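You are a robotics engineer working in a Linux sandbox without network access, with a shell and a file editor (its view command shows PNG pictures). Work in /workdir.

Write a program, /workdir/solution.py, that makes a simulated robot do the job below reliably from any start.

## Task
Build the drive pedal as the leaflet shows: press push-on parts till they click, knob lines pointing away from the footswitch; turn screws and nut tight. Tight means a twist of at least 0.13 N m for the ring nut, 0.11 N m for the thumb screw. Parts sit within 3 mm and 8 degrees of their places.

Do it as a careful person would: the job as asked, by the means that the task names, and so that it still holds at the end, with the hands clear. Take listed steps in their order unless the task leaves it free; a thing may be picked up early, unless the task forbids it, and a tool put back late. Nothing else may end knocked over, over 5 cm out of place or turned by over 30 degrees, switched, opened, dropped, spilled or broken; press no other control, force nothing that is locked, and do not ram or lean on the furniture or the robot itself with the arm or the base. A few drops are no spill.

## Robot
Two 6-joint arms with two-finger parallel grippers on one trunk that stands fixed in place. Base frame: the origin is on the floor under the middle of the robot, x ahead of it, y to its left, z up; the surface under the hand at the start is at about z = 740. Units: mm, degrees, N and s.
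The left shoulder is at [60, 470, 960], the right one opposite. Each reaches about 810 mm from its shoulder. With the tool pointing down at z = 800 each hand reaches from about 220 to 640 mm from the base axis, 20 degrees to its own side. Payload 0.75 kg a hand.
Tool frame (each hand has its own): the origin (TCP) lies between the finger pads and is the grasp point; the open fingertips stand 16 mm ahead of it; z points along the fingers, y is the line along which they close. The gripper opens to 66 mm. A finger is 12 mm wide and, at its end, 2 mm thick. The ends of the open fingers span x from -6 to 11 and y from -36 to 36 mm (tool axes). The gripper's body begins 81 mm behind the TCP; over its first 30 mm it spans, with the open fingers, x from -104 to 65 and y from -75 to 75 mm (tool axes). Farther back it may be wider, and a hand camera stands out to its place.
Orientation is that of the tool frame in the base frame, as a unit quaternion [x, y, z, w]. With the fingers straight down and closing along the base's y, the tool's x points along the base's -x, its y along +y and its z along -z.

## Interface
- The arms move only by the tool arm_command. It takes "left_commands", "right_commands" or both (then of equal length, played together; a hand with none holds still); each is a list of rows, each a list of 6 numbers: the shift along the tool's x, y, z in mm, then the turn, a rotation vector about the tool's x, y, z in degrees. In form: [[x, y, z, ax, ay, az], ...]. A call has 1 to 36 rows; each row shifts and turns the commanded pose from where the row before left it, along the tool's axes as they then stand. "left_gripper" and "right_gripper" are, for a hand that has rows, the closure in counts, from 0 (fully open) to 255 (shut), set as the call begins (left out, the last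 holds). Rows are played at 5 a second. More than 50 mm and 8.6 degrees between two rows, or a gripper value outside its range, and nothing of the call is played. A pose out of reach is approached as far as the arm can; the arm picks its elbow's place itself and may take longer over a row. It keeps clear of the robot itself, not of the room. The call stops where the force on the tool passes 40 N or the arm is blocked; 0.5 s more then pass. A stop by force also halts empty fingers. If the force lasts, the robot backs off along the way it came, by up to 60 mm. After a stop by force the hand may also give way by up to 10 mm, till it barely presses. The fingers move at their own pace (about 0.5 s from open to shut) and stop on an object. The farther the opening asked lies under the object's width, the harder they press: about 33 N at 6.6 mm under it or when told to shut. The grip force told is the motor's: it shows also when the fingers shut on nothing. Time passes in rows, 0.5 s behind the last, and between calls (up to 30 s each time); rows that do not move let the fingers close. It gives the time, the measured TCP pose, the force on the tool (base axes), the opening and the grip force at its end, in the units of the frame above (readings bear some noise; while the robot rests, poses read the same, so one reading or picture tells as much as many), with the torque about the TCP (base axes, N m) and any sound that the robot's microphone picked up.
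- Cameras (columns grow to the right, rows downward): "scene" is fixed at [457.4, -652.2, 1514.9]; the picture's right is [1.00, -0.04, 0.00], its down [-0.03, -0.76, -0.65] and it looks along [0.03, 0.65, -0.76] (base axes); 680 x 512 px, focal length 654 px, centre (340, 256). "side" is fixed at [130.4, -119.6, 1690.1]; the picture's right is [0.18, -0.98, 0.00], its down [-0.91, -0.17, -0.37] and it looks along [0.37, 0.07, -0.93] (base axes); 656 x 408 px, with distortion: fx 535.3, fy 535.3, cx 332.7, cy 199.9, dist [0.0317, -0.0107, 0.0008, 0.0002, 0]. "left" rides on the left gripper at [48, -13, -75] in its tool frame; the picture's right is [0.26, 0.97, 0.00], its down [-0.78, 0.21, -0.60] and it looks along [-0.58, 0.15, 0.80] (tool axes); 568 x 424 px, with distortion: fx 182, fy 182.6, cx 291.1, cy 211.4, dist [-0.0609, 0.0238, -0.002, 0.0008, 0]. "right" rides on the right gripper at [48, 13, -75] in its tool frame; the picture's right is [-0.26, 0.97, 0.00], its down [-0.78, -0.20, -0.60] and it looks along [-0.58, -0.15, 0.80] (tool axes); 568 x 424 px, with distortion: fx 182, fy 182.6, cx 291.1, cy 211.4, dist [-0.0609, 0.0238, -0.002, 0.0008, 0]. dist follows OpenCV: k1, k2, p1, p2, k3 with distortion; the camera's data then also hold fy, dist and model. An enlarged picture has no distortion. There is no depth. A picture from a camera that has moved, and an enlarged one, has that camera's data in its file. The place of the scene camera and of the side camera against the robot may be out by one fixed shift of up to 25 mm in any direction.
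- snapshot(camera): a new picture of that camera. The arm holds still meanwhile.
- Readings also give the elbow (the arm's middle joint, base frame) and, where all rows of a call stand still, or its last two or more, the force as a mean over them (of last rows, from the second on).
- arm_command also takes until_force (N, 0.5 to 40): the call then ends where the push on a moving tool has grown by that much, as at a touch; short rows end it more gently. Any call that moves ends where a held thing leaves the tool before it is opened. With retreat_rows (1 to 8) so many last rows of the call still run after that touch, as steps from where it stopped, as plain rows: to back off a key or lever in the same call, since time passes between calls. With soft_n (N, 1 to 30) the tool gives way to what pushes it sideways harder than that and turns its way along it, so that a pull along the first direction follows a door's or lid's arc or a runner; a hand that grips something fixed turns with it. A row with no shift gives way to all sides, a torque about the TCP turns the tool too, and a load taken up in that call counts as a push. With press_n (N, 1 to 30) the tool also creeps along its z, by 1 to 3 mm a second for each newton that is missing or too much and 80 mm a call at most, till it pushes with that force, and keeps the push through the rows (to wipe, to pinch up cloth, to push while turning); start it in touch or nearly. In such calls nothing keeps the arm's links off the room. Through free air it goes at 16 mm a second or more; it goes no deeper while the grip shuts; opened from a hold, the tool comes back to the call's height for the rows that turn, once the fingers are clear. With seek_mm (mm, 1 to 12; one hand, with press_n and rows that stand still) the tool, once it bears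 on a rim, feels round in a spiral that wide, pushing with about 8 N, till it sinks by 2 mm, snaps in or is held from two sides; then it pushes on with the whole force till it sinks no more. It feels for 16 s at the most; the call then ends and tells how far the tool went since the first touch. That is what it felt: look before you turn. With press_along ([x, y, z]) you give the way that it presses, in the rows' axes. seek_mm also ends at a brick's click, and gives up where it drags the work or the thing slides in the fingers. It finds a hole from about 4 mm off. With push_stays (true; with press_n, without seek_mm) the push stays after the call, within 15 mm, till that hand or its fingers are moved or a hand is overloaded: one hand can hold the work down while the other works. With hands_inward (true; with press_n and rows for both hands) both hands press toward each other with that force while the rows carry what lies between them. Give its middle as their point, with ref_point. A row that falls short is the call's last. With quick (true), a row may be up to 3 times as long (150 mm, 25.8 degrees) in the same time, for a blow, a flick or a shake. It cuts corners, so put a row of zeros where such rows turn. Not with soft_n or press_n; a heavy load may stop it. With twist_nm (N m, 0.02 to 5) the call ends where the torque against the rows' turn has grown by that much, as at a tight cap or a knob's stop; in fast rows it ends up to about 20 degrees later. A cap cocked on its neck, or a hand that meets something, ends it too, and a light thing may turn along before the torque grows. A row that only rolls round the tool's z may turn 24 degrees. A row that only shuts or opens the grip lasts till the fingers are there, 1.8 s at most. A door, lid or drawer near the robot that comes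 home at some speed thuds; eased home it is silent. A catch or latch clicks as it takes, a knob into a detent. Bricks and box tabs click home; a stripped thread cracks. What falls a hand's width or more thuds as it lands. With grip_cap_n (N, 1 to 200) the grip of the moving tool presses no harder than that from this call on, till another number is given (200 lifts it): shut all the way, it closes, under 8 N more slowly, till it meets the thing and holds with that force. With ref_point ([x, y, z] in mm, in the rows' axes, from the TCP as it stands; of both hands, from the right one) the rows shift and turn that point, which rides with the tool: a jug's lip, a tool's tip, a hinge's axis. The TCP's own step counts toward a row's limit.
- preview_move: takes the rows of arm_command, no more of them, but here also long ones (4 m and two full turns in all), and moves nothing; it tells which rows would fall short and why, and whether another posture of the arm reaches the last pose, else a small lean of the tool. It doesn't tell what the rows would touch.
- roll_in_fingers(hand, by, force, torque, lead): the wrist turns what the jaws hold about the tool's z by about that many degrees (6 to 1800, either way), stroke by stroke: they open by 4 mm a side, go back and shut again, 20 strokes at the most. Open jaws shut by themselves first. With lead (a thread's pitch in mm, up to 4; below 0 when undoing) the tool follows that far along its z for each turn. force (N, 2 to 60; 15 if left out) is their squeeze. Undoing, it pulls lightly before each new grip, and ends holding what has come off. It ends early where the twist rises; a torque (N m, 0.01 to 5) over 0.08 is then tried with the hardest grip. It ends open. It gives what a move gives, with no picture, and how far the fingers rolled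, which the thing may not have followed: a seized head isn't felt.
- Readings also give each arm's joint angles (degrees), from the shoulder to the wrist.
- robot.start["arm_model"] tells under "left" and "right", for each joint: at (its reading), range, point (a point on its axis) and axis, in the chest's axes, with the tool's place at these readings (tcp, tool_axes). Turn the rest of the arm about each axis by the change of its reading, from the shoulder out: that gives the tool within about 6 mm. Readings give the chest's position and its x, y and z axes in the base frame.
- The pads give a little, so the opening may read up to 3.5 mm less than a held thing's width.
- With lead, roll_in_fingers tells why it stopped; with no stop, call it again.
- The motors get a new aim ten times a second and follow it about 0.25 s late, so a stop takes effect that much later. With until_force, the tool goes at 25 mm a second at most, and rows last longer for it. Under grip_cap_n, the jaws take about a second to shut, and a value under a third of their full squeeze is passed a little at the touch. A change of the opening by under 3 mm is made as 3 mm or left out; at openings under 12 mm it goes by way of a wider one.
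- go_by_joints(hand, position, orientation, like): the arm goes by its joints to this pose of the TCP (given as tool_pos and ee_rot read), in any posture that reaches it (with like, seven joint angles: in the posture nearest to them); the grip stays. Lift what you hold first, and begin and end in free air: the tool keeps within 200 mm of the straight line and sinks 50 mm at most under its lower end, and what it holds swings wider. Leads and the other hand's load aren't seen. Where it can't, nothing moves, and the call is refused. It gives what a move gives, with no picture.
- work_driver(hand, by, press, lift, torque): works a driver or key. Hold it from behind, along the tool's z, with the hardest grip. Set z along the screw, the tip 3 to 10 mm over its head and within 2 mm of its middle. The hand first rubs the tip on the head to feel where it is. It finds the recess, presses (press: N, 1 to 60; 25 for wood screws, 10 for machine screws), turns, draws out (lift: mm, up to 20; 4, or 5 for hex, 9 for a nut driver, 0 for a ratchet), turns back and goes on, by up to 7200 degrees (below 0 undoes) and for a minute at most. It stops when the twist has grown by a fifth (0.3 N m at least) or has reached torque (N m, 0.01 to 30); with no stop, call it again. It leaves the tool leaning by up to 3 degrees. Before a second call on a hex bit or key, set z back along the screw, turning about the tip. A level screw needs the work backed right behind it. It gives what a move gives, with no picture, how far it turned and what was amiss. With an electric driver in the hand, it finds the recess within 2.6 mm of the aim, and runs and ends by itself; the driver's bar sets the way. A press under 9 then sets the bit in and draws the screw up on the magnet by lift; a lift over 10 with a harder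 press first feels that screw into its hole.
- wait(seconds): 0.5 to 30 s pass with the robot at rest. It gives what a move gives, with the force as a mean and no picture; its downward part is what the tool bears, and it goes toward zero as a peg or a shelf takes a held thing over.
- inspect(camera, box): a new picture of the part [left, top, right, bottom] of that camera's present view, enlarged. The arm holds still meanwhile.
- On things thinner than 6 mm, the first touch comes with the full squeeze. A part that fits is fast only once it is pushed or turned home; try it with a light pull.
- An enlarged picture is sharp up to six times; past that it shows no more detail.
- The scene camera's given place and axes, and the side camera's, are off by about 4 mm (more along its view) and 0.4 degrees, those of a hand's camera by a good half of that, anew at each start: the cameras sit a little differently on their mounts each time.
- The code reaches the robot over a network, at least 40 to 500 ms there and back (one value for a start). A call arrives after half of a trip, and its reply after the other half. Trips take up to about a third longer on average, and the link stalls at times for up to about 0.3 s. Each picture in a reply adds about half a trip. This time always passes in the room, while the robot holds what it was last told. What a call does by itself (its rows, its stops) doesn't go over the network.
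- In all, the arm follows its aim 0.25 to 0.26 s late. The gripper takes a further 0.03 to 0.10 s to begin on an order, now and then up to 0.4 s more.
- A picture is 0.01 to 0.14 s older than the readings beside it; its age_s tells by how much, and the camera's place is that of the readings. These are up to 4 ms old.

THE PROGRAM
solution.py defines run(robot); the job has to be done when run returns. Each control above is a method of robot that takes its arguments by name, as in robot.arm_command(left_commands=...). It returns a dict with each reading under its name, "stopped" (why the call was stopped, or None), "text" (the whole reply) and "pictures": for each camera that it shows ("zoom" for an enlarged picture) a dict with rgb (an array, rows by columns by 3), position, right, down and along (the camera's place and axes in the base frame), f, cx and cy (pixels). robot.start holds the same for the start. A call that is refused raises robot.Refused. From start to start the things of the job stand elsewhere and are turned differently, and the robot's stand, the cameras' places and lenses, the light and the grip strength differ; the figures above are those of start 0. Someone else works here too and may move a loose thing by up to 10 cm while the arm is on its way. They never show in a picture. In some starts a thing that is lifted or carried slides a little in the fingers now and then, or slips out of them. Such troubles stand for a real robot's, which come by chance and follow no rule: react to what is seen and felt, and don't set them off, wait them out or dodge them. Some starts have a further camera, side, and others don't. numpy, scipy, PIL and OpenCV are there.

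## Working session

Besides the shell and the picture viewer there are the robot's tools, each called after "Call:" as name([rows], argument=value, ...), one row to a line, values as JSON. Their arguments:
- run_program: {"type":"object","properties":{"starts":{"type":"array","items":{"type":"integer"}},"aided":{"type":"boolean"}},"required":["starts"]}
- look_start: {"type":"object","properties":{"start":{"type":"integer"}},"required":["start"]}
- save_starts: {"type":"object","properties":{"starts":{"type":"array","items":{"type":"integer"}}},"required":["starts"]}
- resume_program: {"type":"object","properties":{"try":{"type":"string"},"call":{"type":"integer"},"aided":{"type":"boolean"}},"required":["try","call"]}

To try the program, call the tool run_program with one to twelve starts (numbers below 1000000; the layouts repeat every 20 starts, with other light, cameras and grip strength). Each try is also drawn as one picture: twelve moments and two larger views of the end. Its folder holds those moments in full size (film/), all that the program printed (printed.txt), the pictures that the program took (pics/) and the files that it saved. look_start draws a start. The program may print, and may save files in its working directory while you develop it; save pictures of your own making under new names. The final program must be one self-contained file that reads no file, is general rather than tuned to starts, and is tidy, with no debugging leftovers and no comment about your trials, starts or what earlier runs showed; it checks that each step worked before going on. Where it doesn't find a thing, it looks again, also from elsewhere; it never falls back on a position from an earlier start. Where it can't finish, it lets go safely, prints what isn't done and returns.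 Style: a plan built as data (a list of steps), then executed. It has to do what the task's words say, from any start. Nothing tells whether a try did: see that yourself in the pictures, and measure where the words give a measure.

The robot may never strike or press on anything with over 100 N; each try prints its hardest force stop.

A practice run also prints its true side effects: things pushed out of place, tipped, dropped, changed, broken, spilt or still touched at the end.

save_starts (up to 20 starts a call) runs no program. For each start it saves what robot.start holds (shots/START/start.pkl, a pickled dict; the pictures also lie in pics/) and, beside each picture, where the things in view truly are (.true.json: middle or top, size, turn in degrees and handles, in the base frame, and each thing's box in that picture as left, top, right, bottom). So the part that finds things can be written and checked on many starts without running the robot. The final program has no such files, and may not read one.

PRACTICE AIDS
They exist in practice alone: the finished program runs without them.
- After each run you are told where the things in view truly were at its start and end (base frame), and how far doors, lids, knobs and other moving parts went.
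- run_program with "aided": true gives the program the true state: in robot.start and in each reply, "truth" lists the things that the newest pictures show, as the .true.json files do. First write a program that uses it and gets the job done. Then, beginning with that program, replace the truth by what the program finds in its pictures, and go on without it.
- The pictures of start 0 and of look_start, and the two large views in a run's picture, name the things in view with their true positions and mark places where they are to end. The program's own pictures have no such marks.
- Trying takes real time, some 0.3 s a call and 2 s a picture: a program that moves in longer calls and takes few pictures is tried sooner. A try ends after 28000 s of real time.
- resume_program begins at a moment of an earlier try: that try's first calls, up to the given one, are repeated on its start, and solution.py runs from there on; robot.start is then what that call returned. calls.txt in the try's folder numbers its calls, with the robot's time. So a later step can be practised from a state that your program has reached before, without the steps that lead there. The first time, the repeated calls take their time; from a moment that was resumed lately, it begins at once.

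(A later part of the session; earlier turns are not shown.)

```bash
cd /workdir; cat dev/search.py dev/world.py
```

```text
from find import *  # DEV
import devlog  # DEV


# ---------------------------------------------------------------- looking for the parts

TABLE_GRID = [np.array([x, y, MAT_TOP]) for k, y in enumerate(range(-400, 201, 120))
              for x in (330, 450, 570, 690)[::(-1) ** k]]
RINGS = [radius * along(angle) for radius, step in ((0, 360), (95, 60), (190, 30)) for angle in range(0, 360, step)]


class Part(Body):
    """One of the kit's things. Once it is in its seat, it rides on what bears that; it is fast when it is home."""

    def __init__(self, world, kind, pose):
        super().__init__(world, kind.name, None, pose, [0], kind.shape)
        self.kind, self.footing = kind, 0.0
        world.parts.append(self)
        self.lay(pose)

    @property
    def big(self):
        return self.shape.reach > 40

    def lay(self, pose, doubt=(3.5, 7)):
        mat = self.world.mat
        aboard = (np.abs(apply(inverse(mat.pose) @ pose, self.shape.middle)[:2]) < mat.shape.high[:2]).all()
        self.put(mat if aboard else None, pose, doubt)
        self.known, self.misses, self.seat, self.fast, self.lined = True, 0, None, False, False


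def parts_of(world, name):
    return [part for part in world.parts if part.known and part.name == name]


def missing(world, kinds):
    return [kind for kind in kinds if len(parts_of(world, kind.name)) < kind.count]


def arms_for(world, point):
    """The arms on whose side the point lies."""
    return [arm for arm in world.arms if point[1] * np.sign(arm.shoulder[1]) > -130]


def register(world, view, *others):
    """Fits the view to the big things in it, and counts against those that it does not show where they should be."""
    held = [arm.held for arm in world.arms]
    bodies = [world.mat, world.plate] + [part for part in world.parts if part.known and part.big and part not in held + [*others]]
    world.last = ''  # DEV
    devlog.keep(world, view, others) if others else None  # DEV
    shares = world.fit(view, bodies + [*others])
    for body in bodies:
        if body in shares and (shares[body] >= MATCH or shares[body] < 0.28):
            body.misses = 0 if shares[body] >= MATCH else body.misses + 1
    note(world, view, world.last)  # DEV
    return shares


def glance(world, point, distance, radius, arms=None, **wishes):
    view = behold(arms or arms_for(world, point), point, distance, radius, **wishes)
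    register(world, view)
    return view


def lock_on(world, view, bodies, poses, doubt):
    """Tries poses for the first of the bodies, and keeps the one from which most edges match."""
    best = (0, None)
    for pose in poses:
        bodies[0].put(None, pose, doubt)
        sighted = world.sighted(view, bodies)
        if sighted:
            matched, (_, _, step, _) = world.trial(view, sighted)
            merit = np.dot(matched - 0.2, [entry[3] for entry in sighted.values()])
            if merit > best[0]:
                best = merit, shifted(pose, step[:3] * (1, 1, 0))
    bodies[0].put(None, poses[0] if best[1] is None else best[1], doubt)
    shares = world.fit(view, bodies)
    return bodies[0] in shares and sorted(shares.values())[-2:][0] >= MATCH


def find_mat(world):
    """Finds the work mat by the base plate on it, or by the shell once that covers the plate."""
    fitted = [part for part in world.parts if part.seat and part.big]
    kind, expected = KINDS['shell' if any(part.name == 'shell' for part in fitted) else 'plate'], world.mat.pose
    for ring, arm in zip(RINGS, itertools.cycle(world.arms[::-1])):
        point = expected[:3, 3] + ring
        view = behold([arm], point, 310, 250, way=(0.4, -0.3 * np.sign(arm.shoulder[1]), -1))
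        poses = [frame((*pose[:2, 3], MAT_TOP), rz(wrap(heading(pose[:3, 0]), 180)))
                 for pose in guesses(view, kind, point + (12 if kind.name == 'shell' else 5) * EZ, 130, 5)]
        world.plate.attach(world.mat, np.eye(4), [0.7, 0.7, 0.05, 0.05, 0.05, 0.4])
        found = lock_on(world, view, [world.mat, world.plate, *fitted], [expected, *poses], [12, 12, 0.1, 0.02, 0.02, 2.5])
        note(world, view, 'mat ' + world.last)  # DEV
        if found:
            world.mat.misses = world.plate.misses = 0
            return
    raise Trouble('the work mat is not to be seen')


def measure_mat(world):
    """Finds the mat, and looks at it with both hands."""
    for part in world.parts:
        if not part.seat:
            part.loosen([1.5, 0.5])
    find_mat(world)
    for arm in world.arms[::-1]:
        side = np.sign(arm.shoulder[1])
        for y, distance, radius, way in ((20, 310, 260, (0.1, -0.5 * side, -1)), (80, 240, 190, (0.6, 0.1 * side, -1))):
            glance(world, apply(world.mat.pose, (0, side * y, 0)), distance, radius, [arm], way=way)


def find_leaflet(world):
    """Finds the leaflet's stand, so that the hands keep off it."""
    for y in (-170, -260, -80):
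        view = behold(world.arms[1:], np.array([700, y, 780.0]), 260, 200, way=(1, 0.5, -1))
        register(world, view)
        poses = [frame((685, y, TABLE + 1)) for y in range(-120, 121, 20)]
        found = lock_on(world, view, [world.leaflet], poses, [10, 10, 0.5, 0.1, 0.5, 2])
        note(world, view, 'leaflet ' + world.last)  # DEV
        if found:
            return
    raise Trouble('the leaflet is not to be seen')


def find_big(world, kind, centre):
    """Finds the shell, the circuit board or the battery in wide views."""
    for ring in RINGS[:7] + [1.3 * ring for ring in RINGS[7:]]:
        point = np.array([*(centre + 1.2 * ring)[:2].clip((280, -420), (650, 260)), MAT_TOP + 5])
        view = glance(world, point, 270, 110 + 0.6 * kind.shape.reach)
        found = Scene(world, view).recognise([kind], point, 60)
        if found and found[0] > 0.3:
            part = Part(world, kind, found[2])
            part.lay(found[2], (4, 4))
            if locate(world, part):
                return part
    raise Trouble(f'the {kind.name} is not to be seen')


def scan(world, view):
    """Enters the new parts that a view shows clearly; gives the other strange places, with merit and likely kind."""
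    scene, leads, tried = Scene(world, view), [], []
    scale = view.scale(view.on_level((view.width / 2, view.height / 2), MAT_TOP))
    spots = scene.spots(scale)
    while spots:
        tried.append(spots.pop(0))
        merit, kind, pose = scene.recognise(SMALL, tried[-1], 11) or (0, None, None)
        place = apply(pose, kind.shape.middle) if kind else tried[-1]
        if any(norm((place - part.middle)[:2]) < 0.6 * part.shape.reach + 1 for part in world.parts if part.known and not part.big):
            continue
        if kind and merit > (0.21 if scale > 5 and missing(world, [kind]) else 0.55):
            scene.explain(Part(world, kind, pose))
            world.fit(view, world.parts[-1:])
            spots = [spot for spot in scene.spots(scale) if all(norm(spot - other) > 6 for other in tried)]
            note(world, view, f'new {kind.name} {merit:.2f} {place.round()}')  # DEV
        else:
            leads.append((merit - 0.1 * (place[2] > MAT_TOP + 12), kind, place))
    return leads


def follow_leads(world, leads, kinds, least, most):
    """Looks closely at the most promising of the strange places, while parts of these kinds are missing."""
    for _ in range(most):
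        lacking = missing(world, kinds)
        leads[:] = [lead for lead in leads if all(norm(lead[2] - part.middle) > 9 for part in world.parts if part.known)]
        leads.sort(key=lambda lead: lead[0] if lead[1] in lacking else 0.2 * min(lead[0], 0.3))
        if not lacking or not leads or (leads[-1][0] if leads[-1][1] in lacking else 0) < least:
            return
        place = leads.pop()[2]
        leads[:] = [lead for lead in leads if norm(lead[2] - place) > 15]
        with contextlib.suppress(Trouble):
            scan(world, glance(world, place, 130, 32))


def survey(world, kinds, points, thorough=False):
    """Looks over these places, and then over the whole table from other sides, till all of the kinds are found."""
    for way, shift in ((-EZ, 0), ((0.5, 0.3, -1), (-50, 60, 0)), ((-0.3, -0.4, -1), (30, -50, 0))):
        leads = []
        for point in points:
            if not thorough and not missing(world, kinds):
                return
            with contextlib.suppress(Trouble):
                leads += scan(world, glance(world, point, 200, 85, way=way))
            follow_leads(world, leads, kinds, 0.2, 0 if thorough else 2)
        follow_leads(world, leads, kinds, -1, 14)
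        points, thorough = [point + shift for point in TABLE_GRID], False
    if missing(world, kinds):
        raise Trouble(f'a {missing(world, kinds)[0].name} is not to be seen')


def search(world, kind):
    """Finds a missing part, beginning where one of its kind was last."""
    centre = [world.mat.middle, *[part.middle for part in world.parts if part.kind is kind and not part.known]][-1]
    if kind.shape.reach > 25:
        find_big(world, kind, centre)
    else:
        points = [np.array([*(centre + ring)[:2], MAT_TOP]) for ring in RINGS]
        survey(world, [kind], [point for point in points if 240 < point[0] < 740 and -500 < point[1] < 300])


def read_line(view, part):
    """Turns a knob's pose so that its x runs along the line on its top, if the view shows that."""
    if part.name == 'knob' and angle_between(part.pose[:3, 2], view.eye - part.middle) < 65:
        line = knob_line(view, part.pose)
        say('line', line)  # DEV
        if line is not None:
            part.local, part.lined = part.local @ frame(rotation=rz(line)), True


def observe(world, view, part):
    """Fits a part in a close view, and settles which end is its foot. False if it is not there, None if that is unclear."""
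    kind, share = part.kind, register(world, view, part).get(part)
    if share is None or share < MATCH:
        return None if share is None or share > 0.33 else False
    if kind.marked and not part.seat:
        veils = world.veils(view, part)
        for sign, pose in ((1, part.pose), (-1, flipped(part.shape, part.pose))):
            racked = pose[2, 2] > 0.8 and any(norm(apply(world.mat.pose, seat) - pose[:3, 3]) < 6 for seat in kind.seats)
            part.footing += sign * (foot_marks(view, veils, kind, pose) + 3 * racked)
        if part.footing < 0:
            part.local, part.footing = flipped(part.shape, part.local), -part.footing
            part.loosen([0.5, 2])
            world.fit(view, [part])
    read_line(view, part)
    return True


def locate(world, part, arms=None):
    """Measures a loose part from two sides or more. False, and the part is forgotten, if it is not there."""
    kind, ways, good, misses = part.kind, [], 0, 0
    distance, radius = (190, 1.05 * part.shape.reach) if part.big else (125, part.shape.reach + 14)
    part.loosen([1, 3] if kind.round else [1, 1])
    part.lined = False
    for attempt in range(6):
        unsure = kind.marked and part.footing < 1 and not part.seat
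        if good >= 2 and not unsure and (part.lined or part.name != 'knob' or part.pose[2, 2] < 0.9):
            return True
        way = -EZ + part.pose[:3, 2] * (1, 1, 0) * (-1) ** attempt * (unsure and attempt > 0)
        view = behold(arms or arms_for(world, part.middle), part.middle, distance, radius, way=way, unlike=ways[-2:], but=[part])
        ways.append(part.middle - view.eye)
        if observe(world, view, part):
            good += 1
            continue
        part.known = False
        found = Scene(world, view).recognise([kind], part.middle, 14)
        if found and found[0] > 0.15:
            part.lay(found[2])
            part.footing = 0.0
            good = int(bool(observe(world, view, part)))
        else:
            misses += 1
            part.known = misses < 2
            if not part.known:
                return False
    part.known = good >= 2
    return part.known


def get_bearings(world):
    """Calibrates the hands and their cameras on the things themselves, and finds all the parts."""
    for arm in world.arms:
        arm.anchor(arm.postures(rest_pose(arm)))
        arm.grip(30)
        world.fit(arm.look(apply(arm.pose, (0, 0, -14)), 24), arm.fingers)
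        arm.grip(FULL_OPENING)
    measure_mat(world)
    world.home = world.mat.pose
    for name, x, y in (('shell', 0, 100), ('board', 0, 186), ('battery', -100, 235)):
        if missing(world, [KINDS[name]]):
            find_big(world, KINDS[name], apply(world.mat.pose, (x, y, 0)))
    find_leaflet(world)
    survey(world, SMALL, TABLE_GRID, thorough=True)


def make_world(robot):
    world = World()
    world.arms = [Arm(robot, world, side) for side in ('left', 'right')]
    world.mat = Body(world, 'mat', None, frame((520, -60, MAT_TOP)), [0], mat_shape())
    world.plate = Body(world, 'plate', world.mat, np.eye(4), [0], plate_shape())
    world.leaflet = Body(world, 'leaflet', None, frame((670, 0, TABLE)), [0], leaflet_shape())
    return world
from vis import *  # DEV
from devlog import note, say  # DEV


# ---------------------------------------------------------------- what is known of the poses

MATCH = 0.45


class Body:
    """A frame that rides on its parent. Its place there is six numbers of the world's estimate."""

    def __init__(self, world, name, parent, local, doubt, shape=None):
        self.world, self.name, self.shape = world, name, shape
        self.index = slice(len(world.cover), len(world.cover) + 6)
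        world.cover = np.pad(world.cover, (0, 6))
        world.bodies.append(self)
        self.known, self.misses = True, 0
        self.attach(parent, local, doubt)

    def attach(self, parent, local, doubt):
        """Sets the place anew, with standard errors along and about the parent's axes."""
        self.parent, self.local = parent, np.array(local, float)
        self.world.cover[self.index] = self.world.cover[:, self.index] = 0
        self.loosen(doubt)

    def put(self, parent, pose, doubt):
        self.attach(parent, pose if parent is None else inverse(parent.pose) @ pose, doubt)

    def loosen(self, doubt):
        self.world.cover[self.index, self.index] += np.diag(np.square(np.repeat(doubt, 6 // len(doubt))))

    @property
    def pose(self):
        return self.local if self.parent is None else self.parent.pose @ self.local

    @property
    def middle(self):
        return apply(self.pose, self.shape.middle)

    def slopes(self, pivot):
        """The body's shift at the pivot and its turn, for each number of the estimate."""
        if self.parent is None:
            slopes, axes = np.zeros((6, len(self.world.cover))), np.eye(3)
        else:
            slopes, axes = self.parent.slopes(pivot), self.parent.pose[:3, :3]
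        swing = np.cross(axes.T, pivot - self.pose[:3, 3]).T * DEG
        slopes[:, self.index] = np.block([[axes, swing], [np.zeros((3, 3)), axes]])
        return slopes

    def correct(self, step):
        self.local = nudged(self.local, step)


def blur_floor(outline, ray):
    """The covariance below which one picture cannot tell the pose of a thing with this outline."""
    size = math.sqrt((outline ** 2).sum(1).mean())
    return block_diag(0.08 ** 2 * np.eye(3) + np.outer(ray, ray) * (0.12 / size) ** 2, (0.03 + 4 / size) ** 2 * np.eye(3))


class World:
    """All poses, the arms' errors and the cameras' mounts, as one Gaussian estimate."""

    def __init__(self):
        self.cover, self.bodies, self.arms, self.parts = np.zeros((0, 0)), [], [], []
        self.clicked = False
        self.room = Body(self, 'room', None, np.eye(4), [0], room_shape())
        self.verbose, self.views, self.last = 1, [], ''  # DEV

    def hear(self, reply):
        self.clicked |= any(sound in reply.get('heard', '') for sound in ('snap', 'click'))
        for arm in self.arms:
            arm.read(reply)
        return reply

    def fade(self, body, keep, doubt):
        """Lets a small error that changes with the posture become partly unknown again."""
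        body.local = nudged(np.eye(4), keep * difference(body.local, np.eye(4)))
        self.cover[body.index] *= keep
        self.cover[:, body.index] *= keep
        body.loosen(doubt * math.sqrt(1 - keep * keep))

    def solids(self, *but):
        return [body for body in self.bodies if body.shape is not None and body.known and body not in but]

    def standing(self, *but):
        """The solids other than the hands and what they hold."""
        return self.solids(*but, *[body for arm in self.arms for body in (arm.hand, *arm.fingers, arm.held)])

    def veils(self, view, *but):
        """What may hide an edge in this view; the fingers with a margin, but not the camera's own mount."""
        return [(body.shape, inverse(body.pose), 0.6 if body.shape.hulls else -0.15) for body in self.solids(self.room, *but)
                if body.shape.clearance(apply(inverse(body.pose), view.eye[None]), 12.0) >= 12]

    def doubt(self, body, other, pivot):
        """The covariance of one body's shift and turn against another."""
        slopes = body.slopes(pivot) - other.slopes(pivot)
        return slopes @ self.cover @ slopes.T

    def learn(self, slopes, cover, step, learnt):
        """Takes in that the motion with these slopes and this covariance was found to be the step."""
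        gain = self.cover @ slopes.T
        change = gain @ np.linalg.solve(cover, step)
        self.cover = self.cover - gain @ learnt @ np.linalg.solve(np.eye(len(step)) + cover @ learnt, gain.T)
        self.cover = (self.cover + self.cover.T) / 2
        for body in self.bodies:
            body.correct(change[body.index])
        for arm in self.arms:
            arm.joints.loosen([0.04 * norm(change[arm.joints.index])])

    def sighted(self, view, bodies):
        """For those of the bodies that the view shows: what a fit needs, their slopes and their least doubt."""
        found = {}
        for body in bodies:
            veils = self.veils(view, body)
            points = view.outline(body.shape, body.pose, veils)[0]
            if len(points) >= 20:
                pivot = points.mean(0)
                found[body] = ((body.shape, body.pose, pivot, veils), body.slopes(pivot) - view.camera.slopes(pivot),
                               blur_floor(points - pivot, pivot - view.eye), len(points))
        return found

    def trial(self, view, sighted):
        """Fits the bodies together: how well each matched, and what would be learnt."""
        items, slopes, floors, _ = zip(*sighted.values())
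        rows = np.vstack(slopes)
        cover = rows @ self.cover @ rows.T + block_diag(*floors)
        step, learnt, matched = fit_outlines(view, items, cover)
        surprise = step @ np.linalg.solve(cover, step)
        self.last = ' '.join(f'{b.name}:{m:.2f}/{norm(s[:3]):.1f}' for b, m, s in zip(sighted, matched, step.reshape(-1, 6))) + f' chi {surprise:.0f}'  # DEV
        return matched * (0.5 if surprise > 40 + 12 * len(items) else 1), (rows, cover, step, learnt)

    def fit(self, view, bodies):
        """Corrects the estimate by the bodies' edges in the view; tells for those in sight how well they matched."""
        sighted, shares = self.sighted(view, bodies), {}
        while sighted:
            matched, lesson = self.trial(view, sighted)
            shares.update(zip(sighted, matched))
            if matched.min() >= MATCH:
                self.learn(*lesson)
                view.pose = view.camera.pose
                break
            del sighted[list(sighted)[matched.argmin()]]
        return shares
```

```bash
cd /workdir; cat dev/mat.py dev/devlog.py; cat tools/ed.py; cat tools/l.sh; cat /tmp/t3.py
```

```text
from grasp import *  # DEV
import devlog  # DEV


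# ---------------------------------------------------------------- bringing the work mat within reach, and back

PULLING_GRIPS = {'right': grips((-70, -39.5, 3), 'x', 20, range(-25, 26, 5), (0.7,))
                 + grips((-108.5, 0, 2.6), 'y', 30, range(-15, 16, 5), (0.7,), cost=2)}
PUSHING_GRIPS = {'left': grips((-45, 178, 4), 'x', 8, range(-35, 36, 5), (1,)) + grips((-45, 186, 4), 'y', 34, range(-35, 36, 5), (1,)),
                 'right': grips((15, -226, 8), 'x', 26, range(-25, 26, 5), (1,)) + grips((85, -245, 7), 'x', 26, range(-25, 26, 5), (1,))}


def near_place(world):
    """Where the right hand reaches all of the pedal, on the line along which the mat follows its handle without turning."""
    places = [world.home @ frame(length * along(-143)) for length in range(0, 300, 5)]
    return min(places, key=lambda place: abs(norm(place[:2, 3] - SHOULDERS['right'][:2]) - 435))


def work_place(world):
    """Where the palm has room beside the trunk to turn the near screw."""
    return frame((450, max(near_place(world)[1, 3], -190), MAT_TOP), world.home[:3, :3])


def in_the_way(part, goal):
    """Whether a part is not wholly on the mat, and lies where the mat is to pass."""
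    mat, skin = part.world.mat, apply(part.pose, skin_of(part.shape, 3))
    half, here, there = mat.shape.high[:2], mat.pose[:2, 3], goal[:2, 3]
    if skin[:, 2].min() > MAT_TOP - 2.5 and (np.abs(apply(inverse(mat.pose), part.middle)[:2]) < half - 5).all():
        return False
    passed = np.abs(skin[:, :2] - np.linspace(here, there, 20)[:, None]) < half + np.linspace(0, 35, 20)[:, None, None]
    return bool(passed[1:].all(2).any())


def park(part, goal):
    """Puts a part on the mat, if possible upright, where it will be easy to take later. False if no grip serves."""
    world, moves = part.world, []
    places = mat_points(world, part.shape.reach)
    later = (np.linalg.norm(apply(goal, places) - SHOULDERS['right'], axis=1) - 560).clip(0) / 30
    for arm in world.arms:
        points = apply(world.mat.pose, places)
        now = (np.linalg.norm((points - arm.shoulder)[:, :2], axis=1) - 540).clip(0) / 25
        rests = free_rests(part, list(zip(points, now + later)), 2)
        extras = [cost + angle_between(pose[:3, 2], EZ) / 20 + abs(heading(pose[:3, 0])) / 90 * (not part.kind.round) for pose, cost in rests]
        if rests:
            moves.append(plan_move(Station(arm, part, [part.pose]), Station(arm, part, [pose for pose, _ in rests], extras)))
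    move = cheapest(moves)
    if move is not NO_MOVE:
        take(part, move)
        set_down(move)
    return move is not NO_MOVE


def clear_the_way(world, goal):
    left = []
    for _ in range(16):
        for kind in missing(world, KINDS.values()):
            search(world, kind)
        blocking = [part for part in world.parts if part.known and part not in left and in_the_way(part, goal)]
        if not blocking:
            return
        part = pin_down(blocking[0])
        if in_the_way(part, goal) and not park(part, goal):
            left.append(part)
    raise Trouble('the way of the mat is not clear')


def drag(ends):
    """Draws what the hands grip over the table. Each force is raised till it slides, and then follows its hand's lag."""
    starts = {arm: arm.pose for arm in ends}
    states = {arm: (3.0 / len(ends), arm.pose[:3, 3], arm.pose[:3, 3]) for arm in ends}
    whole = np.mean([(end - starts[arm])[:3, 3] * (1, 1, 0) for arm, end in ends.items()], axis=0)
    for _ in range(40):
        lacks, aims = {arm: (end - arm.pose)[:3, 3] * (1, 1, 0) for arm, end in ends.items()}, {}
        most = max(lack @ unit(whole) for lack in lacks.values())
        if most < 3:
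            return
        for arm, end in ends.items():
            (force, goal, last), here, ahead = states[arm], arm.pose[:3, 3], lacks[arm] @ unit(whole)
            way, moved = unit(lacks[arm] + 12 * unit(whole)), norm((here - last)[:2])
            say('drag', arm.side, lacks[arm], here[2] - end[2, 3], force, devlog.force(arm))  # DEV
            waiting = most - ahead > 8 or ahead < 2
            force = max(force + np.clip(0.4 * (goal - here) @ way, -2, 2) + min(0.3 + 0.2 * ahead, 1.5) * (moved < 1.5 and not waiting), 0)
            if force > 20:
                raise Trouble('the mat does not slide')
            step = max(min(0.7 * most, 4 * moved + 0.5, 36) - (most - ahead), 0)
            states[arm] = force, here + step * way, here
            rotation = between(end, starts[arm], np.clip(2 * (ahead - step) / norm(whole), 0, 1))[:3, :3]
            before, after = arm.postures([frame((*(here + reach * way)[:2], end[2, 3]), rotation) for reach in (step - 1, step)])
            # Outwards, the allowance for the joints' friction would press the mat onto the table.
            aim = arm.aim_for(after, np.sign(after - before).astype(int) * (whole @ (arm.shoulder - here) > 0), force * way)
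            aims[arm] = [arm.aim + (aim - arm.aim) * share for share in eased(np.clip(most, 10, 36), 10)] + [aim]
        play(aims)
    raise Trouble('the mat does not slide')


def tow(world, goal, handles):
    """Grips blocks on the mat and slides it to the goal by them."""
    mat, moves = world.mat, []
    for arm in world.arms:
        retire(arm)
        if arm.side in handles:
            moves.append(plan_move(*[Station(arm, mat, [pose], options=handles[arm.side]) for pose in (mat.pose, goal)]))
    if any(move is NO_MOVE for move in moves):
        raise Trouble('the mat cannot be gripped')
    gripped = {}
    try:
        for move in moves:
            arm, opening = move.arm, move.grip.width + 2 * move.first_play
            travel(arm, shifted(mat.pose @ move.grip.pose, HOVER * EZ), opening)
            register(world, arm.look(apply(mat.pose, move.grip.pose[:3, 3]), 45))
            reach_for(arm, mat.pose @ move.grip.pose, opening, mat)
            gripped[arm] = arm.pose, opening
            if abs(arm.grip(0) - move.grip.width + 1) > 3:
                raise Trouble('the fingers did not get the mat')
        mat.misses = 9
        drag({arm: goal @ inverse(mat.pose) @ arm.pose for arm in gripped})
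    finally:
        for arm, (start, _) in gripped.items():
            mat.local = shifted(mat.local, (arm.pose - start)[:3, 3] * (1, 1, 0) / len(gripped))
            arm.relax()
        for arm, (_, opening) in gripped.items():
            let_go(arm, opening)
    measure_mat(world)
    say('mat', difference(mat.pose, goal))  # DEV


def move_mat(world, place, handles, limits):
    """Tows the mat to a place, and again while it is farther off than the limit for that try."""
    goal = place(world)
    for limit in limits:
        error = difference(world.mat.pose, goal)
        if norm(error[:2]) + 2 * abs(error[5]) < limit:
            return
        clear_the_way(world, goal)
        tow(world, goal, handles)


def home_place(world):
    return world.home
"""Development only: annotated pictures, a log file, and saved states for resume_program."""
import os, pickle, sys, time, cv2, numpy as np
np.set_printoptions(suppress=True, precision=2, linewidth=200, legacy='1.25')
STATE = dict(calls=0, n=0, clock=0.0, t0=time.time())
def say(*a):
    with open('log.txt', 'a') as f:
        print(f"[c{STATE['calls']} t{STATE['clock']:.0f} r{time.time()-STATE['t0']:.0f} u{time.process_time():.0f}]", *[f'{x:.2f}' if isinstance(x, float) else x for x in a], file=f)
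def note(world, view, text=''):
    im = np.ascontiguousarray(view.rgb[..., ::-1])
    for b in world.solids():
        if len(b.shape.points):
            for u in view.project(view.outline(b.shape, b.pose, world.veils(view, b), 1500)[0]):
                cv2.circle(im, (int(round(u[0])), int(round(u[1]))), 0, (0, 255, 255), -1)
    STATE['n'] += 1
    cv2.putText(im, f"{STATE['n']} {text}"[:70], (4, 16), 0, .45, (0, 255, 255), 1)
    cv2.imwrite(f"v{STATE['n']:04d}.jpg", im, [1, 88])
    say(f"v{STATE['n']}", view.camera.name[0], text)
class Counted:
    def __init__(self, robot): self.robot = robot; self.start = robot.start; self.Refused = robot.Refused
    def __getattr__(self, name):
        f = getattr(self.robot, name)
        def call(**kw):
            STATE['calls'] += 1
            if time.time() - STATE['t0'] > STATE.get('limit', 1e9): raise SystemExit('dev time limit')
            r = f(**kw)
            STATE['clock'] = r.get('clock', STATE['clock'])
            if r.get('truth'): STATE['truth'] = r['truth']
            if r.get('stopped') or r.get('heard'): say('  !', name, r.get('stopped'), r.get('heard'))
            new = {k for k in r if 'times' not in k and 'allow a turn' not in k and 'mean force' not in k} - STATE.setdefault('keys', set())
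            if new and STATE['keys']: say('  new keys', {k: str(r[k])[:80] for k in new})
            STATE['keys'] |= new; STATE['reply'] = r
            if 'right_wrist_force' in r: STATE['moved'] = r
            return r
        return call
def _registry(ns):
    reg = {'kind:' + k: v for k, v in ns['KINDS'].items()}
    reg.update({'shape:' + k: v.shape for k, v in ns['KINDS'].items()})
    return reg
def save(world, name, ns):
    reg = {id(v): k for k, v in _registry(ns).items()}; reg[id(world.arms[0].robot)] = 'robot'
    with open(f'{name}.state', 'wb') as f:
        p = pickle.Pickler(f); p.persistent_id = lambda o: reg.get(id(o)); p.dump((world, dict(calls=STATE['calls'], clock=STATE['clock'])))
    say('SAVED', name, 'call', STATE['calls'])
def load(path, robot, ns):
    reg = _registry(ns); reg['robot'] = robot
    with open(path, 'rb') as f:
        p = pickle.Unpickler(f); p.persistent_load = reg.__getitem__; world, st = p.load()
    STATE.update(st, t0=time.time()); world.clicked = False
    _shapes(world, ns)
    return world
def force(arm):
    """The force reading, and the one that the model expects."""
    import arm as A
    p, ax, T = A.chain(arm.shoulder, arm.q)
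    J = A.jacobian(p, ax, (T @ A.inverse(A.TIP))[:3, 3]); J[:3] /= A.DEG
    wr = np.linalg.solve(J.T, A.STIFFNESS * (arm.aim - arm.aim_for(arm.q)))
    r = STATE['moved']
    return f"F {np.round(r[arm.side + '_wrist_force']).astype(int)} model {np.round(-wr[:3]).astype(int)}"

def keep(world, view, others):
    """Saves the world and a view just before a fit, to be replayed offline by again()."""
    if STATE.get('offline'): return
    import find
    reg = {id(v): k for k, v in _registry(vars(find)).items()}; reg[id(world.arms[0].robot)] = 'robot'
    reg.update({id(a.lens['rgb']): 'lens' for a in world.arms}); reg[id(view.rgb)] = 'rgb'; reg[id(view.cache)] = 'cache'
    for b in world.bodies:
        if b.shape is not None and id(b.shape) not in reg: reg[id(b.shape)] = 'none'
    with open(f"k{STATE['n'] + 1:04d}.pkl", 'wb') as f:
        pickle.dump(cv2.imencode('.png', view.rgb)[1], f)
        p = pickle.Pickler(f); p.persistent_id = lambda o: reg.get(id(o)); p.dump((world, view, others))
def again(path, ns):
    STATE['offline'] = True
    with open(path, 'rb') as f:
        reg = _registry(ns); reg.update(robot=None, lens=np.zeros((424, 568, 3), np.uint8), rgb=cv2.imdecode(pickle.load(f), 1), cache={}, none=None)
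        p = pickle.Unpickler(f); p.persistent_load = reg.__getitem__; world, view, others = p.load()
    _shapes(world, ns)
    pose = view.pose; view = ns['View'](dict(rgb=view.rgb, f=view.focal[0], fy=view.focal[1], cx=view.centre[0] + .5, cy=view.centre[1] + .5), view.camera); view.pose = pose
    return world, view, others
_SHAPES = {}
def _shapes(world, ns):
    def get(name, *a): return _SHAPES.get((name, a)) or _SHAPES.setdefault((name, a), ns[name + '_shape'](*a))
    world.mat.shape, world.plate.shape, world.leaflet.shape, world.room.shape = get('mat'), get('plate'), get('leaflet'), get('room')
    for a in world.arms:
        a.hand.shape = get('palm')
        for f, k in zip(a.fingers, (-1, 1)): f.shape = get('finger', k)
def trouble():
    STATE['troubles'] = STATE.get('troubles', 0) + 1
    if STATE['troubles'] >= STATE.get('patience', 99): raise SystemExit('dev: too many troubles')

def trace(arm):
    r = STATE.get('moved')
    if r is None: return
    with open('trace.txt', 'a') as f:
        print(STATE['calls'], arm.side[0], 'p', arm.pose[:3, 3].round(1), 'aim-q', (arm.aim - arm.q).round(2), 'gap', arm.gap, 'F', np.round(r[arm.side + '_wrist_force']).astype(int), 'tw %.2f' % arm.twist, 'q', arm.q.round(1), file=f)
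def sub(path, old, new, count=1):
    s=open('/workdir/dev/'+path).read()
    assert old in s, (path, old)
    open('/workdir/dev/'+path,'w').write(s.replace(old,new,count))
def between(path, first, last, new):
    """Replaces from the text first up to (not including) the text last."""
    s=open('/workdir/dev/'+path).read(); a=s.index(first); b=s.index(last,a) if last else len(s)
    open('/workdir/dev/'+path,'w').write(s[:a]+new+s[b:])
#!/bin/bash
# l.sh run from to [width] [exclude regex]
grep -v -E "${5:-\] v[0-9]|in hand}" /workdir/runs/$1/log.txt | awk -F'[c ]' -v a=$2 -v b=$3 '$2>=a && $2<=b' | sed -E 's/ t[0-9]+ r[0-9]+ u[0-9]+//; s/ +/ /g' | cut -c1-${4:-125}
import sys,os,time; sys.path.insert(0,'/workdir/dev'); os.chdir('/tmp')
import build as M, devlog
from build import *
for run,state,k in (('42','s11',12),('50','s11',12),('47','work',10),('43','s8',9),('41','s8',9),('44','work',10),('42','s13',14),('49','near',1),('49','s1',2),('49','s1',8),('49','s1',5)):
    w=devlog.load(f'/workdir/runs/041_start{run}/{state}.state',None,vars(M)); s=SEATS[k]
    for p in [p for p in parts_of(w,s.name) if not p.seat][:2]:
        t=time.time(); m,final=route(p,seat_pose(w,s),7)
        print(run,s.name,p.middle.round(),'up %.1f'%p.pose[2,2],final,m.arm.side,'%.1f'%m.cost,'z',(m.end@m.grip.pose)[:3,2],m.first_play,m.last_play,'%.1fs'%(time.time()-t))
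```

```bash
cd /workdir; cat dev/find.py dev/models.py; head -30 dev/geom.py
```

```text
from motion import *  # DEV


# ---------------------------------------------------------------- telling the parts in a picture

def resting(tilts, step=15):
    """Orientations of a round part, by the tilts of its axis."""
    return [rz(way) @ ry(tilt) for tilt in tilts for way in range(0, 360, step if tilt % 180 else 360)]


def headings(step, *tilts):
    return [rz(way) @ tilt for tilt in (np.eye(3), *tilts) for way in range(0, 360, step)]


# Tests on the logarithms of red and of blue against green, and on the brightness against the whole picture.
COLOURS = {
    'blue': lambda red, blue, light: (blue > 0.26) & (blue - red > 0.48),
    'red': lambda red, blue, light: red > 0.75,
    'orange': lambda red, blue, light: (red > 0.25) & (red < 1.2),
    'yellow': lambda red, blue, light: blue < -0.9,
    'brass': lambda red, blue, light: (blue < -0.45) & (blue > -1.1) & (red < 0.4),
    'black': lambda red, blue, light: (light < 0.55) & (abs(blue) < 0.4) & (abs(red) < 0.45),
    'grey': lambda red, blue, light: (light > 0.5) & (abs(blue) < 0.3) & (abs(red) < 0.25),
    'white': lambda red, blue, light: (light > 1.0) & (abs(blue) < 0.3) & (abs(red) < 0.25),
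    'any': lambda red, blue, light: light > 0}


class Kind:
    """A sort of part: its shape, its colour, its ways to lie, its seats on the mat and what marks its foot."""

    def __init__(self, name, shape, colour, share, rests, count=1, seats=(), wires=False, hole=0.0, band=False):
        self.name, self.shape, self.colour, self.share = name, shape, COLOURS[colour], share
        self.rests, self.count, self.seats, self.wires, self.hole = np.array(rests), count, seats, wires, hole
        self.round, self.skin = not len(shape.blocks), shape.skin(shape.reach / 5) - shape.middle
        self.ends = np.array([shape.low, shape.high]) * (EZ if self.round else 1)
        self.weight, self.marked = 0.8 if colour == 'grey' else 1.0, wires or hole > 0 or band


SLIM, STOUT = resting((90, 65, 115)), resting((0, 90)) + resting((35, 62), 30)
KINDS = {kind.name: kind for kind in (
    Kind('plate', plate_shape(), 'any', 0, [rz(way) for way in range(-24, 25, 4)], 0),
    Kind('shell', shell_shape(), 'orange', 0.5, headings(5)),
    Kind('board', board_shape(), 'any', 0, headings(8, rx(14), rx(-14), ry(8), ry(-8))),
    Kind('battery', battery_shape(), 'blue', 0.25, headings(10, rx(13), rx(-13), ry(16), ry(-16), ry(36), ry(-36), ry(90)), band=True),
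    Kind('transistor', transistor_shape(), 'grey', 0.55, SLIM, 3, RACK_HOLES, wires=True),
    Kind('lamp', lamp_shape(), 'red', 0.45, SLIM, 1, RACK_HOLES, wires=True),
    Kind('yellow capacitor', capacitor_shape(), 'yellow', 0.15, SLIM, 1, RACK_HOLES, wires=True),
    Kind('blue capacitor', capacitor_shape(), 'blue', 0.15, SLIM, 1, RACK_HOLES, wires=True),
    Kind('screw', screw_shape(), 'brass', 0.45, SLIM + resting((180,)), 2, SCREW_HOLES, wires=True),
    Kind('washer', washer_shape(), 'white', 0.45, resting((0,)) + resting((25, 50), 30), 1, PEGS),
    Kind('nut', nut_shape(), 'grey', 0.35, STOUT, 1, PEGS),
    Kind('cap', cap_shape(), 'black', 0.45, STOUT, hole=4.3),
    Kind('knob', knob_shape(), 'white', 0.5, STOUT, 3, hole=3.4))}
SMALL = [kind for kind in KINDS.values() if kind.shape.reach < 40]
DISC = np.array([(r * math.cos(2.4 * k), r * math.sin(2.4 * k)) for k, r in enumerate(np.sqrt((np.arange(300) + 0.5) / 300))])


def colour_share(view, kind, pixels):
    """The share of the pixels that have the kind's colour."""
    rgb = view.rgb.reshape(-1, 3)[view.lookup(pixels)] + 4.0
    return kind.colour(np.log(rgb[:, 0] / rgb[:, 1]), np.log(rgb[:, 2] / rgb[:, 1]), rgb.mean(1) / view.brightness).mean()


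def has_colour(view, kind, points):
    """Whether the inside of this outline has the kind's colour."""
    corners = cv2.convexHull(view.project(points).astype(np.float32))[:, 0]
    middle = (corners.min(0) + corners.max(0)) / 2
    inside = middle + (corners - middle)[:, None] * np.sqrt(np.linspace(0.03, 0.88, 10))[:, None]
    return colour_share(view, kind, inside.reshape(-1, 2)) >= kind.share


def guesses(view, kind, point, radius, count=3):
    """The poses of a kind, about at the point, whose outlines best lie on edges."""
    shape, scale, ray = kind.shape, view.scale(point), unit(point - view.eye)
    middles = point + np.outer((-(kind.rests[:, 2] @ kind.skin.T).min(1) - 5) / min(ray[2], -0.3), ray)
    sketches = np.array([shape.sketch(k) for k in (-ray @ kind.rests @ VIEWPOINTS.T).argmax(1)])
    turned = kind.rests.transpose(0, 2, 1)
    pixels, normals = view.normals((sketches[:, 0] - shape.middle) @ turned + middles[:, None], sketches[:, 1] @ turned)
    stride = max(0.4 * math.sqrt(shape.reach), 1.5 / scale)
    steps = np.arange(-int(radius / stride), int(radius / stride) + 1) * stride * scale
    shifts = grid(steps, steps).astype(np.float32)
    shifts = shifts[np.linalg.norm(shifts, axis=1) <= radius * scale]
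    scores = np.array([view.edge_scores(own.astype(np.float32) + shifts[:, None], across, 0.55 * stride * scale).mean(1)
                       for own, across in zip(pixels, normals)])
    found = []
    for k in np.argsort(-scores.max(1)):
        middle = view.on_level(view.project(middles[k]) + shifts[scores[k].argmax()], middles[k, 2])
        pose = frame(middle - kind.rests[k] @ shape.middle, kind.rests[k])
        if all(np.abs(apply(pose, kind.ends) - apply(other, kind.ends)).max() > 0.3 * shape.reach for other in found):
            found.append(pose)
        if len(found) == count or scores[k].max() < 0.42:
            break
    return found


def level_at(world, x, y):
    """The height of what is known to lie under that place, the small parts left out."""
    return max(TABLE, *[body.pose[2, 3] + body.shape.top_at(*apply(inverse(body.pose), (x, y, body.pose[2, 3]))[:2])
                        for body in world.solids() if body.shape.reach > 40 and body.pose[2, 2] > 0.9])


def ground_at(world, view, pixel, height):
    """Where something so high above its support is, if it is seen at that pixel."""
    for z in np.arange(TABLE + 66, TABLE - 3, -3):
        level = level_at(world, *view.on_level(pixel, z + height)[:2])
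        if level > z - 1.5:
            return view.on_level(pixel, (level if level < z + 4 else z) + height)


class Scene:
    """A view, set against what is known: which of its edges are explained, and what the others may be."""

    def __init__(self, world, view):
        self.world, self.view, self.veils = world, view, world.veils(view)
        self.known = np.zeros((view.height, view.width), np.uint8)
        for body in world.solids(world.room):
            self.explain(body)

    def explain(self, body):
        view = self.view
        points = view.outline(body.shape, body.pose, self.world.veils(view, body), 4000)[0]
        pixels = view.project(points).astype(np.int32)
        for (u, v), point in zip(pixels, points):
            cv2.circle(self.known, (int(u), int(v)), int((0.6 + 0.35 * body.shape.spacing) * view.scale(point)), 1, -1)
        if len(pixels) > 2 and body.shape.reach < 40:
            cv2.fillConvexPoly(self.known, cv2.convexHull(pixels), 1)

    def spots(self, scale):
        """The places where the picture has corners that nothing known explains."""
        thin, angle = self.view.ridges()
        strange = (thin & (self.known == 0)).astype(np.float32)
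        size, c, s = [cv2.GaussianBlur(strange * part, (0, 0), 5 * scale)
                      for part in (1, np.cos(2 * DEG * angle, dtype=np.float32), np.sin(2 * DEG * angle, dtype=np.float32))]
        corners = (size - np.hypot(c, s)) * scale * 2 * np.pi * 25
        rows, columns = np.nonzero((corners > 6) & (corners == cv2.dilate(corners, np.ones((int(12 * scale) | 1,) * 2))))
        spots = [ground_at(self.world, self.view, (columns[k], rows[k]), 5) for k in np.argsort(-corners[rows, columns])]
        return [spot for spot in spots if 230 < spot[0] < 800 and -520 < spot[1] < 340 and self.view.open_to(spot[None], self.veils)[0]]

    def merit(self, kind, pose):
        """How much of the unexplained picture a part at this pose accounts for, in all directions."""
        view, shape = self.view, kind.shape
        whole = len(shape.outline(apply(inverse(pose), view.eye))[0])
        points, tangents = view.outline(shape, pose, self.veils, whole)
        if len(points) < 0.6 * whole or not has_colour(view, kind, points):
            return 0.0
        pixels, normals = view.normals(points, tangents)
        own = self.known.ravel()[view.lookup(pixels)] == 0
        if own.sum() < 0.45 * whole:
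            return 0.0
        pixels, normals = pixels[own], normals[own]
        matched = match(np.zeros(len(pixels)), *view.edges_near(pixels, normals, 4), 1.0)[2]
        ways = (normals @ np.array([along(angle)[:2] for angle in range(0, 180, 15)]).T) ** 6
        weakest = (matched @ ways / (ways.sum(0) + 1)).min()
        return (0.5 * matched.mean() + 0.5 * weakest - 0.25) * (own.sum() * shape.spacing / 80) ** 0.4

    def hypotheses(self, kind, point, radius):
        """Likely poses of a kind near the point, each with its weight: in the seats on the mat, and loose."""
        view, shape = self.view, kind.shape
        middle, scale = view.project(point), view.scale(point)
        least = 0.4 * kind.share * min(1.0, (shape.high - shape.low).min() / 2 / (radius + 4)) ** 2
        if colour_share(view, kind, middle + DISC * (radius + 4) * scale) < least:
            return
        for seat in kind.seats:
            pose = self.world.mat.pose @ frame(seat)
            if norm(view.project(apply(pose, shape.middle)) - middle) < (radius + 6) * scale:
                yield pose, 1.3
        for pose in guesses(view, kind, point, radius):
            height = -(pose[2, :3] @ kind.skin.T).min()
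            place = ground_at(self.world, view, view.project(apply(pose, shape.middle)), height)
            weight = (0.6 if place[2] - height > MAT_TOP + 3 else 1.0) * (0.6 if kind.seats is PEGS else 1.0)
            pose = shifted(pose, place - apply(pose, shape.middle))
            yield pose, weight
            if kind.name == 'shell':
                yield flipped(shape, pose), weight

    def recognise(self, kinds, point, radius):
        """The part near the point that best explains the picture: its merit, kind and pose. None if there is none."""
        best = None
        for kind in kinds:
            shape, size = kind.shape, math.sqrt(kind.shape.reach)
            cover = np.diag(np.square([0.35 * size, 0.35 * size, 2, 22 / size, 22 / size, 22 / size]))
            for pose, weight in self.hypotheses(kind, point, radius + 0.6 * shape.reach * (shape.reach > 20)):
                pivot = apply(pose, shape.middle)
                pose = nudged(pose, fit_outlines(self.view, [(shape, pose, pivot, self.veils)], cover)[0], pivot)
                merit = self.merit(kind, pose)
                if merit > 0 and kind.marked:
                    marks = [foot_marks(self.view, self.veils, kind, end) for end in (pose, flipped(shape, pose))]
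                    pose = flipped(shape, pose) if marks[1] > marks[0] and weight <= 1 else pose
                    merit += 0.15 * max(marks) * kind.wires
                merit *= weight * kind.weight
                if merit > (best[0] if best else 0.08):
                    best = merit, kind, pose
        return best


def flipped(shape, pose):
    """The pose of a part with its body end for end."""
    if len(shape.blocks):
        return pose @ frame((*(shape.blocks[0, :2] + shape.blocks[0, 3:5]), 0), rz(180))
    return pose @ frame((0, 0, shape.rods[shape.rods[:, 2] > 3, 4].max() if shape.low[2] < 0 else shape.rods[0, 4]), rx(180))


def foot_marks(view, veils, kind, pose):
    """From -1 to 1, how clearly the picture shows the foot's wires, hole or copper band where this pose has them."""
    shape, facing = kind.shape, angle_between(pose[:3, 2], pose[:3, 3] - view.eye)
    if not kind.round:
        points = apply(pose, grid(range(-9, 10, 3), (-19, -16, -13), [17.1]))
        points = points[view.open_to(points, veils)]
        return 1 - 2 * colour_share(view, kind, view.project(points)) if len(points) > 5 else 0.0
    if kind.wires:
        points = apply(pose, np.outer(np.linspace(-1.2, -4.4, 13), EZ))
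        points = points[view.open_to(points, [*veils, (Shape().core(0, 0, shape.high[0], 0, 11), inverse(pose), 0.3)])]
        if len(points) < 5:
            return 0.0
        aside = np.outer(np.linspace(-3.2, 3.2, 33), unit(np.cross(pose[:3, 2], pose[:3, 3] - view.eye)))
        profile = view.sample(view.project(points[:, None] + aside), 0.7).mean(0)
        strength = math.sqrt(((2 * profile[3:-3] - profile[6:] - profile[:-6]) ** 2).mean()) / 5
    else:
        spokes = np.array([along(angle) for angle in range(0, 360, 12)])
        if facing > 68 or view.open_to(apply(pose, kind.hole * spokes - 0.5 * EZ), veils).mean() < 0.6:
            return 0.0
        light = view.sample(view.project(apply(pose, spokes[:, None] * (kind.hole + np.linspace(-1.4, 1.4, 9))[:, None])), 1.0)
        strength = np.percentile((light[:, 2:] - light[:, :-2]).mean(2).max(1), 30) / 3
    return float(np.clip(math.log(max(strength, 0.01)), -1, 1))


def knob_line(view, pose):
    """The angle of the dark line on a knob's top, about its axis; None where it does not show."""
    angles = np.arange(360)
    spokes = np.array([along(angle) for angle in angles])[:, None] * np.linspace(2.5, 7, 10)[:, None]
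    light = view.sample(view.project(apply(pose, spokes + 17 * EZ)), 1.0).mean(2)
    dark = (np.median(light) - light.mean(1)).clip(0)
    near = np.abs(wrap(angles - dark.argmax())) < 35
    if dark.max() < 0.25 * np.median(light) or dark[~near].max() > 0.6 * dark.max():
        return None
    return dark.argmax() + np.average(wrap(angles - dark.argmax())[near], weights=(dark[near] - 0.3 * dark.max()).clip(0))
from shape import *  # DEV


# ---------------------------------------------------------------- the kit and the hands

TABLE, MAT_TOP = 740.0, 749.0
RACK_HOLES = [(85, -70 - 38 * i, 12.1) for i in range(6)]
SCREW_HOLES = [(15, -203, 14), (15, -249, 14)]
PEGS = [(15, -90, 8), (15, -145, 8)]
POTS = [(26, 0), (47, -14.5), (47, 14.5)]


def mat_shape():
    s = Shape(3.0).block(-115, 115, -280, 280, -9, -0.4, 10)
    for sign in (-1, 1):
        s.block(sign * 106 - 5, sign * 106 + 5, -15, 15, 0, 4.5, 1, foot=False)
        s.block(sign * 45 - 4, sign * 45 + 4, 169, 203, 0, 8, 0.5, foot=False)
        for side in (-1, 1):
            s.block(sign * 70 - 10, sign * 70 + 10, side * 37 - 5, side * 37 + 5, 0, 5.6, 1, foot=False)
    s.block(72, 98, -275, -55, 0, 12, 2).block(2, 28, -264, -188, 0, 13.9, 2)
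    for hole in RACK_HOLES:
        s.circle(*hole, 2.6)
    for hole in SCREW_HOLES:
        s.circle(*hole, 2.85)
    for x, y, z in PEGS:
        s.core(x, y, 8, 0, z).core(x, y, 5.5, 0, z + 4)
    return s


def plate_shape():
    s = Shape().block(-100, 100, -31, 31, 0, 6.8, 5, foot=False)
    for x in (-90, 90):
        s.circle(x, 0, 6.85, 2.8)
    for x, y in [(-37, -19), (-37, 19), (2, -9), (2, 9), (68, -19), (68, 19), (72, 0)]:
        s.rod(x, y, 3.45, 7.2, 13, 0.5)
    for x, y in [(-37, 19), (72, 0)]:
        s.rod(x, y, 1.75, 13, 21, 0.7, foot=False)
    for x in (-77.3, -48.7):
        s.block(x - 0.75, x + 0.75, -16, 16, 7.1, 11.5)
    return s.block(-74, -52, -26.5, -25.05, 7.1, 20).block(-74, -52, 25.05, 26.5, 7.1, 12.8)


def board_shape():
    s = Shape().block(-61, 61, -25, 25, 0, 2, 2, foot=False)
    for x in (-26, -1):
        for y in (-18, 0, 18):
            s.rod(x, y, 5.52, 2.3, 6.9).circle(x, y, 7.1, 2.5)
    s.circle(57, 0, 2, 2.13).circle(-52, 19, 2, 2.13)
    s.rod(-49, 0, 9, 2.4, 25, 0.6).rod(-49, 0, 5.9, 25.1, 37.5, 0.5).rod(-49, 0, 4.4, 37.5, 48.8, 0.9, foot=False)
    for x, y in POTS:
        s.rod(x, y, 6.9, 2.4, 15.8, 0.5).rod(x, y, 2.96, 15.8, 40.8, 0.95, foot=False)
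    return s


def shell_shape():
    s = Shape().block(-80.8, 80.8, -29, 29, 0, 33.8, 4)
    for sign in (-1, 1):
        s.block(sign * 90 - 9, sign * 90 + 9, -15, 15, 0, 2.5, 2, foot=False).circle(sign * 90, 0, 2.6, 3.25)
    s.circle(-34, 0, 33.9, 6.37).circle(-11, 0, 33.9, 4.2)
    for x, y in POTS:
        s.circle(x + 15, y, 33.9, 3.6)
    return s


def battery_shape():
    s = Shape(1.2).block(-13, 13, -22, 24, 0, 17, 1)
    for x in (-13, 13):
        s.line((x, -10, 0), (x, -10, 17))
        for y in (-22, 24):
            s.line((x, y, 1), (x, y, 16))
    for z in (0, 17):
        s.line((-13, -10, z), (13, -10, z))
    return s.box(-10, 10, -24, -22, 5, 12)


def transistor_shape():
    return Shape(0.7).rod(0, 0, 5.05, 0, 0.8).rod(0, 0, 4.52, 0.8, 11.9, 1, foot=False).core(0, 0, 2.2, -4.6, 0)


def capacitor_shape():
    return Shape(0.7).rod(0, 0, 5.08, 1, 15, 1).circle(0, 0, 0, 4.1).core(0, 0, 4.1, 0, 1).core(0, 0, 2.2, -4.6, 0)


def lamp_shape():
    return Shape(0.7).rod(0, 0, 4.05, 0.1, 13.8, 0.45).rod(0, 0, 3.4, 13.8, 23, 1.5, foot=False).core(0, 0, 2.2, -4.6, 0)


def screw_shape():
    return Shape(0.7).rod(0, 0, 7.92, 0, 11.9, 0.6).core(0, 0, 2.5, -6.4, 0).core(0, 0, 1.5, -7.9, 0)


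def washer_shape():
    return Shape(1.0).rod(0, 0, 11, 0.2, 2.7).circle(0, 0, 3, 6.4)


def nut_shape():
    return Shape(1.0).rod(0, 0, 9.5, 0, 8).circle(0, 0, 8, 6.25)


def knob_shape():
    return Shape(0.9).rod(0, 0, 8.9, 0.1, 17, 0.95)


def cap_shape():
    return Shape(1.0).rod(0, 0, 10.95, 0, 9.3).core(0, 0, 5, 9.3, 11)


def finger_section(depth):
    """The x and y bounds of a finger, so far behind its tip; y counts from the tip's inner edge."""
    return -4.9 - 0.37 * depth, 5 + 0.197 * depth, -0.12 + 0.102 * depth, 1.4 + 0.448 * depth


def finger_corners(depth, side):
    x0, x1, y0, y1 = finger_section(depth)
    return np.array([(x, side * y, -depth) for x, y in ((x0, y0), (x1, y0), (x1, y1), (x0, y1))])


def finger_shape(side):
    tip, knee = finger_corners(0, side), finger_corners(53, side)
    s = Shape(0.7).hull(np.vstack([tip, knee])).line(tip[0], tip[1]).line(tip[2], tip[3])
    for k in range(4):
        s.line(tip[k], finger_corners(38, side)[k])
    return s.hull(np.vstack([knee, grid((-30, 25), (5.6 * side, 32 * side), (-62, -97))]))


def palm_shape():
    s = Shape().box(-45, 40, -75, 75, -130, -96).box(-108, -45, -36, 36, -150, -96).box(40, 62, -45, 45, -130, -96)
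    return s.box(-60, 50, -50, 50, -215, -130)


def room_shape():
    """The table, the robot's own trunk, and the table's far corners, where other things lie."""
    s = Shape().box(130, 950, -660, 540, TABLE - 40, TABLE).box(-100, 197, -700, 700, TABLE, 848)
    return s.box(490, 950, 295, 540, TABLE, 815).box(490, 950, -660, -485, TABLE, 815)


def leaflet_shape():
    s, up = Shape(5.0), unit((149, 0, 258))
    for rise in (0, 96, 184, 270, 299):
        s.line(rise * up - 208 * EY, rise * up + 208 * EY)
    for y in (-212, -101.5, 0, 101.5, 212):
        s.line(8 * up + y * EY, 270 * up + y * EY)
    return s.hull([corner + y * EY for corner in (0 * up, 299 * up, 180 * EX) for y in (-212, 212)])
import collections
import contextlib
import functools
import itertools
import math

import cv2
import numpy as np
from scipy.linalg import block_diag
from scipy.spatial import ConvexHull
from scipy.spatial.transform import Rotation

# ---------------------------------------------------------------- geometry (mm, degrees)

DEG = np.pi / 180
EX, EY, EZ = np.eye(3)


def turn(vector):
    return cv2.Rodrigues(np.asarray(vector, float) * DEG)[0]


def turn_vector(rotation):
    return Rotation.from_matrix(rotation).as_rotvec() / DEG


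def rx(angle):
    c, s = math.cos(angle * DEG), math.sin(angle * DEG)
    return np.array([[1, 0, 0], [0, c, -s], [0, s, c]])
```

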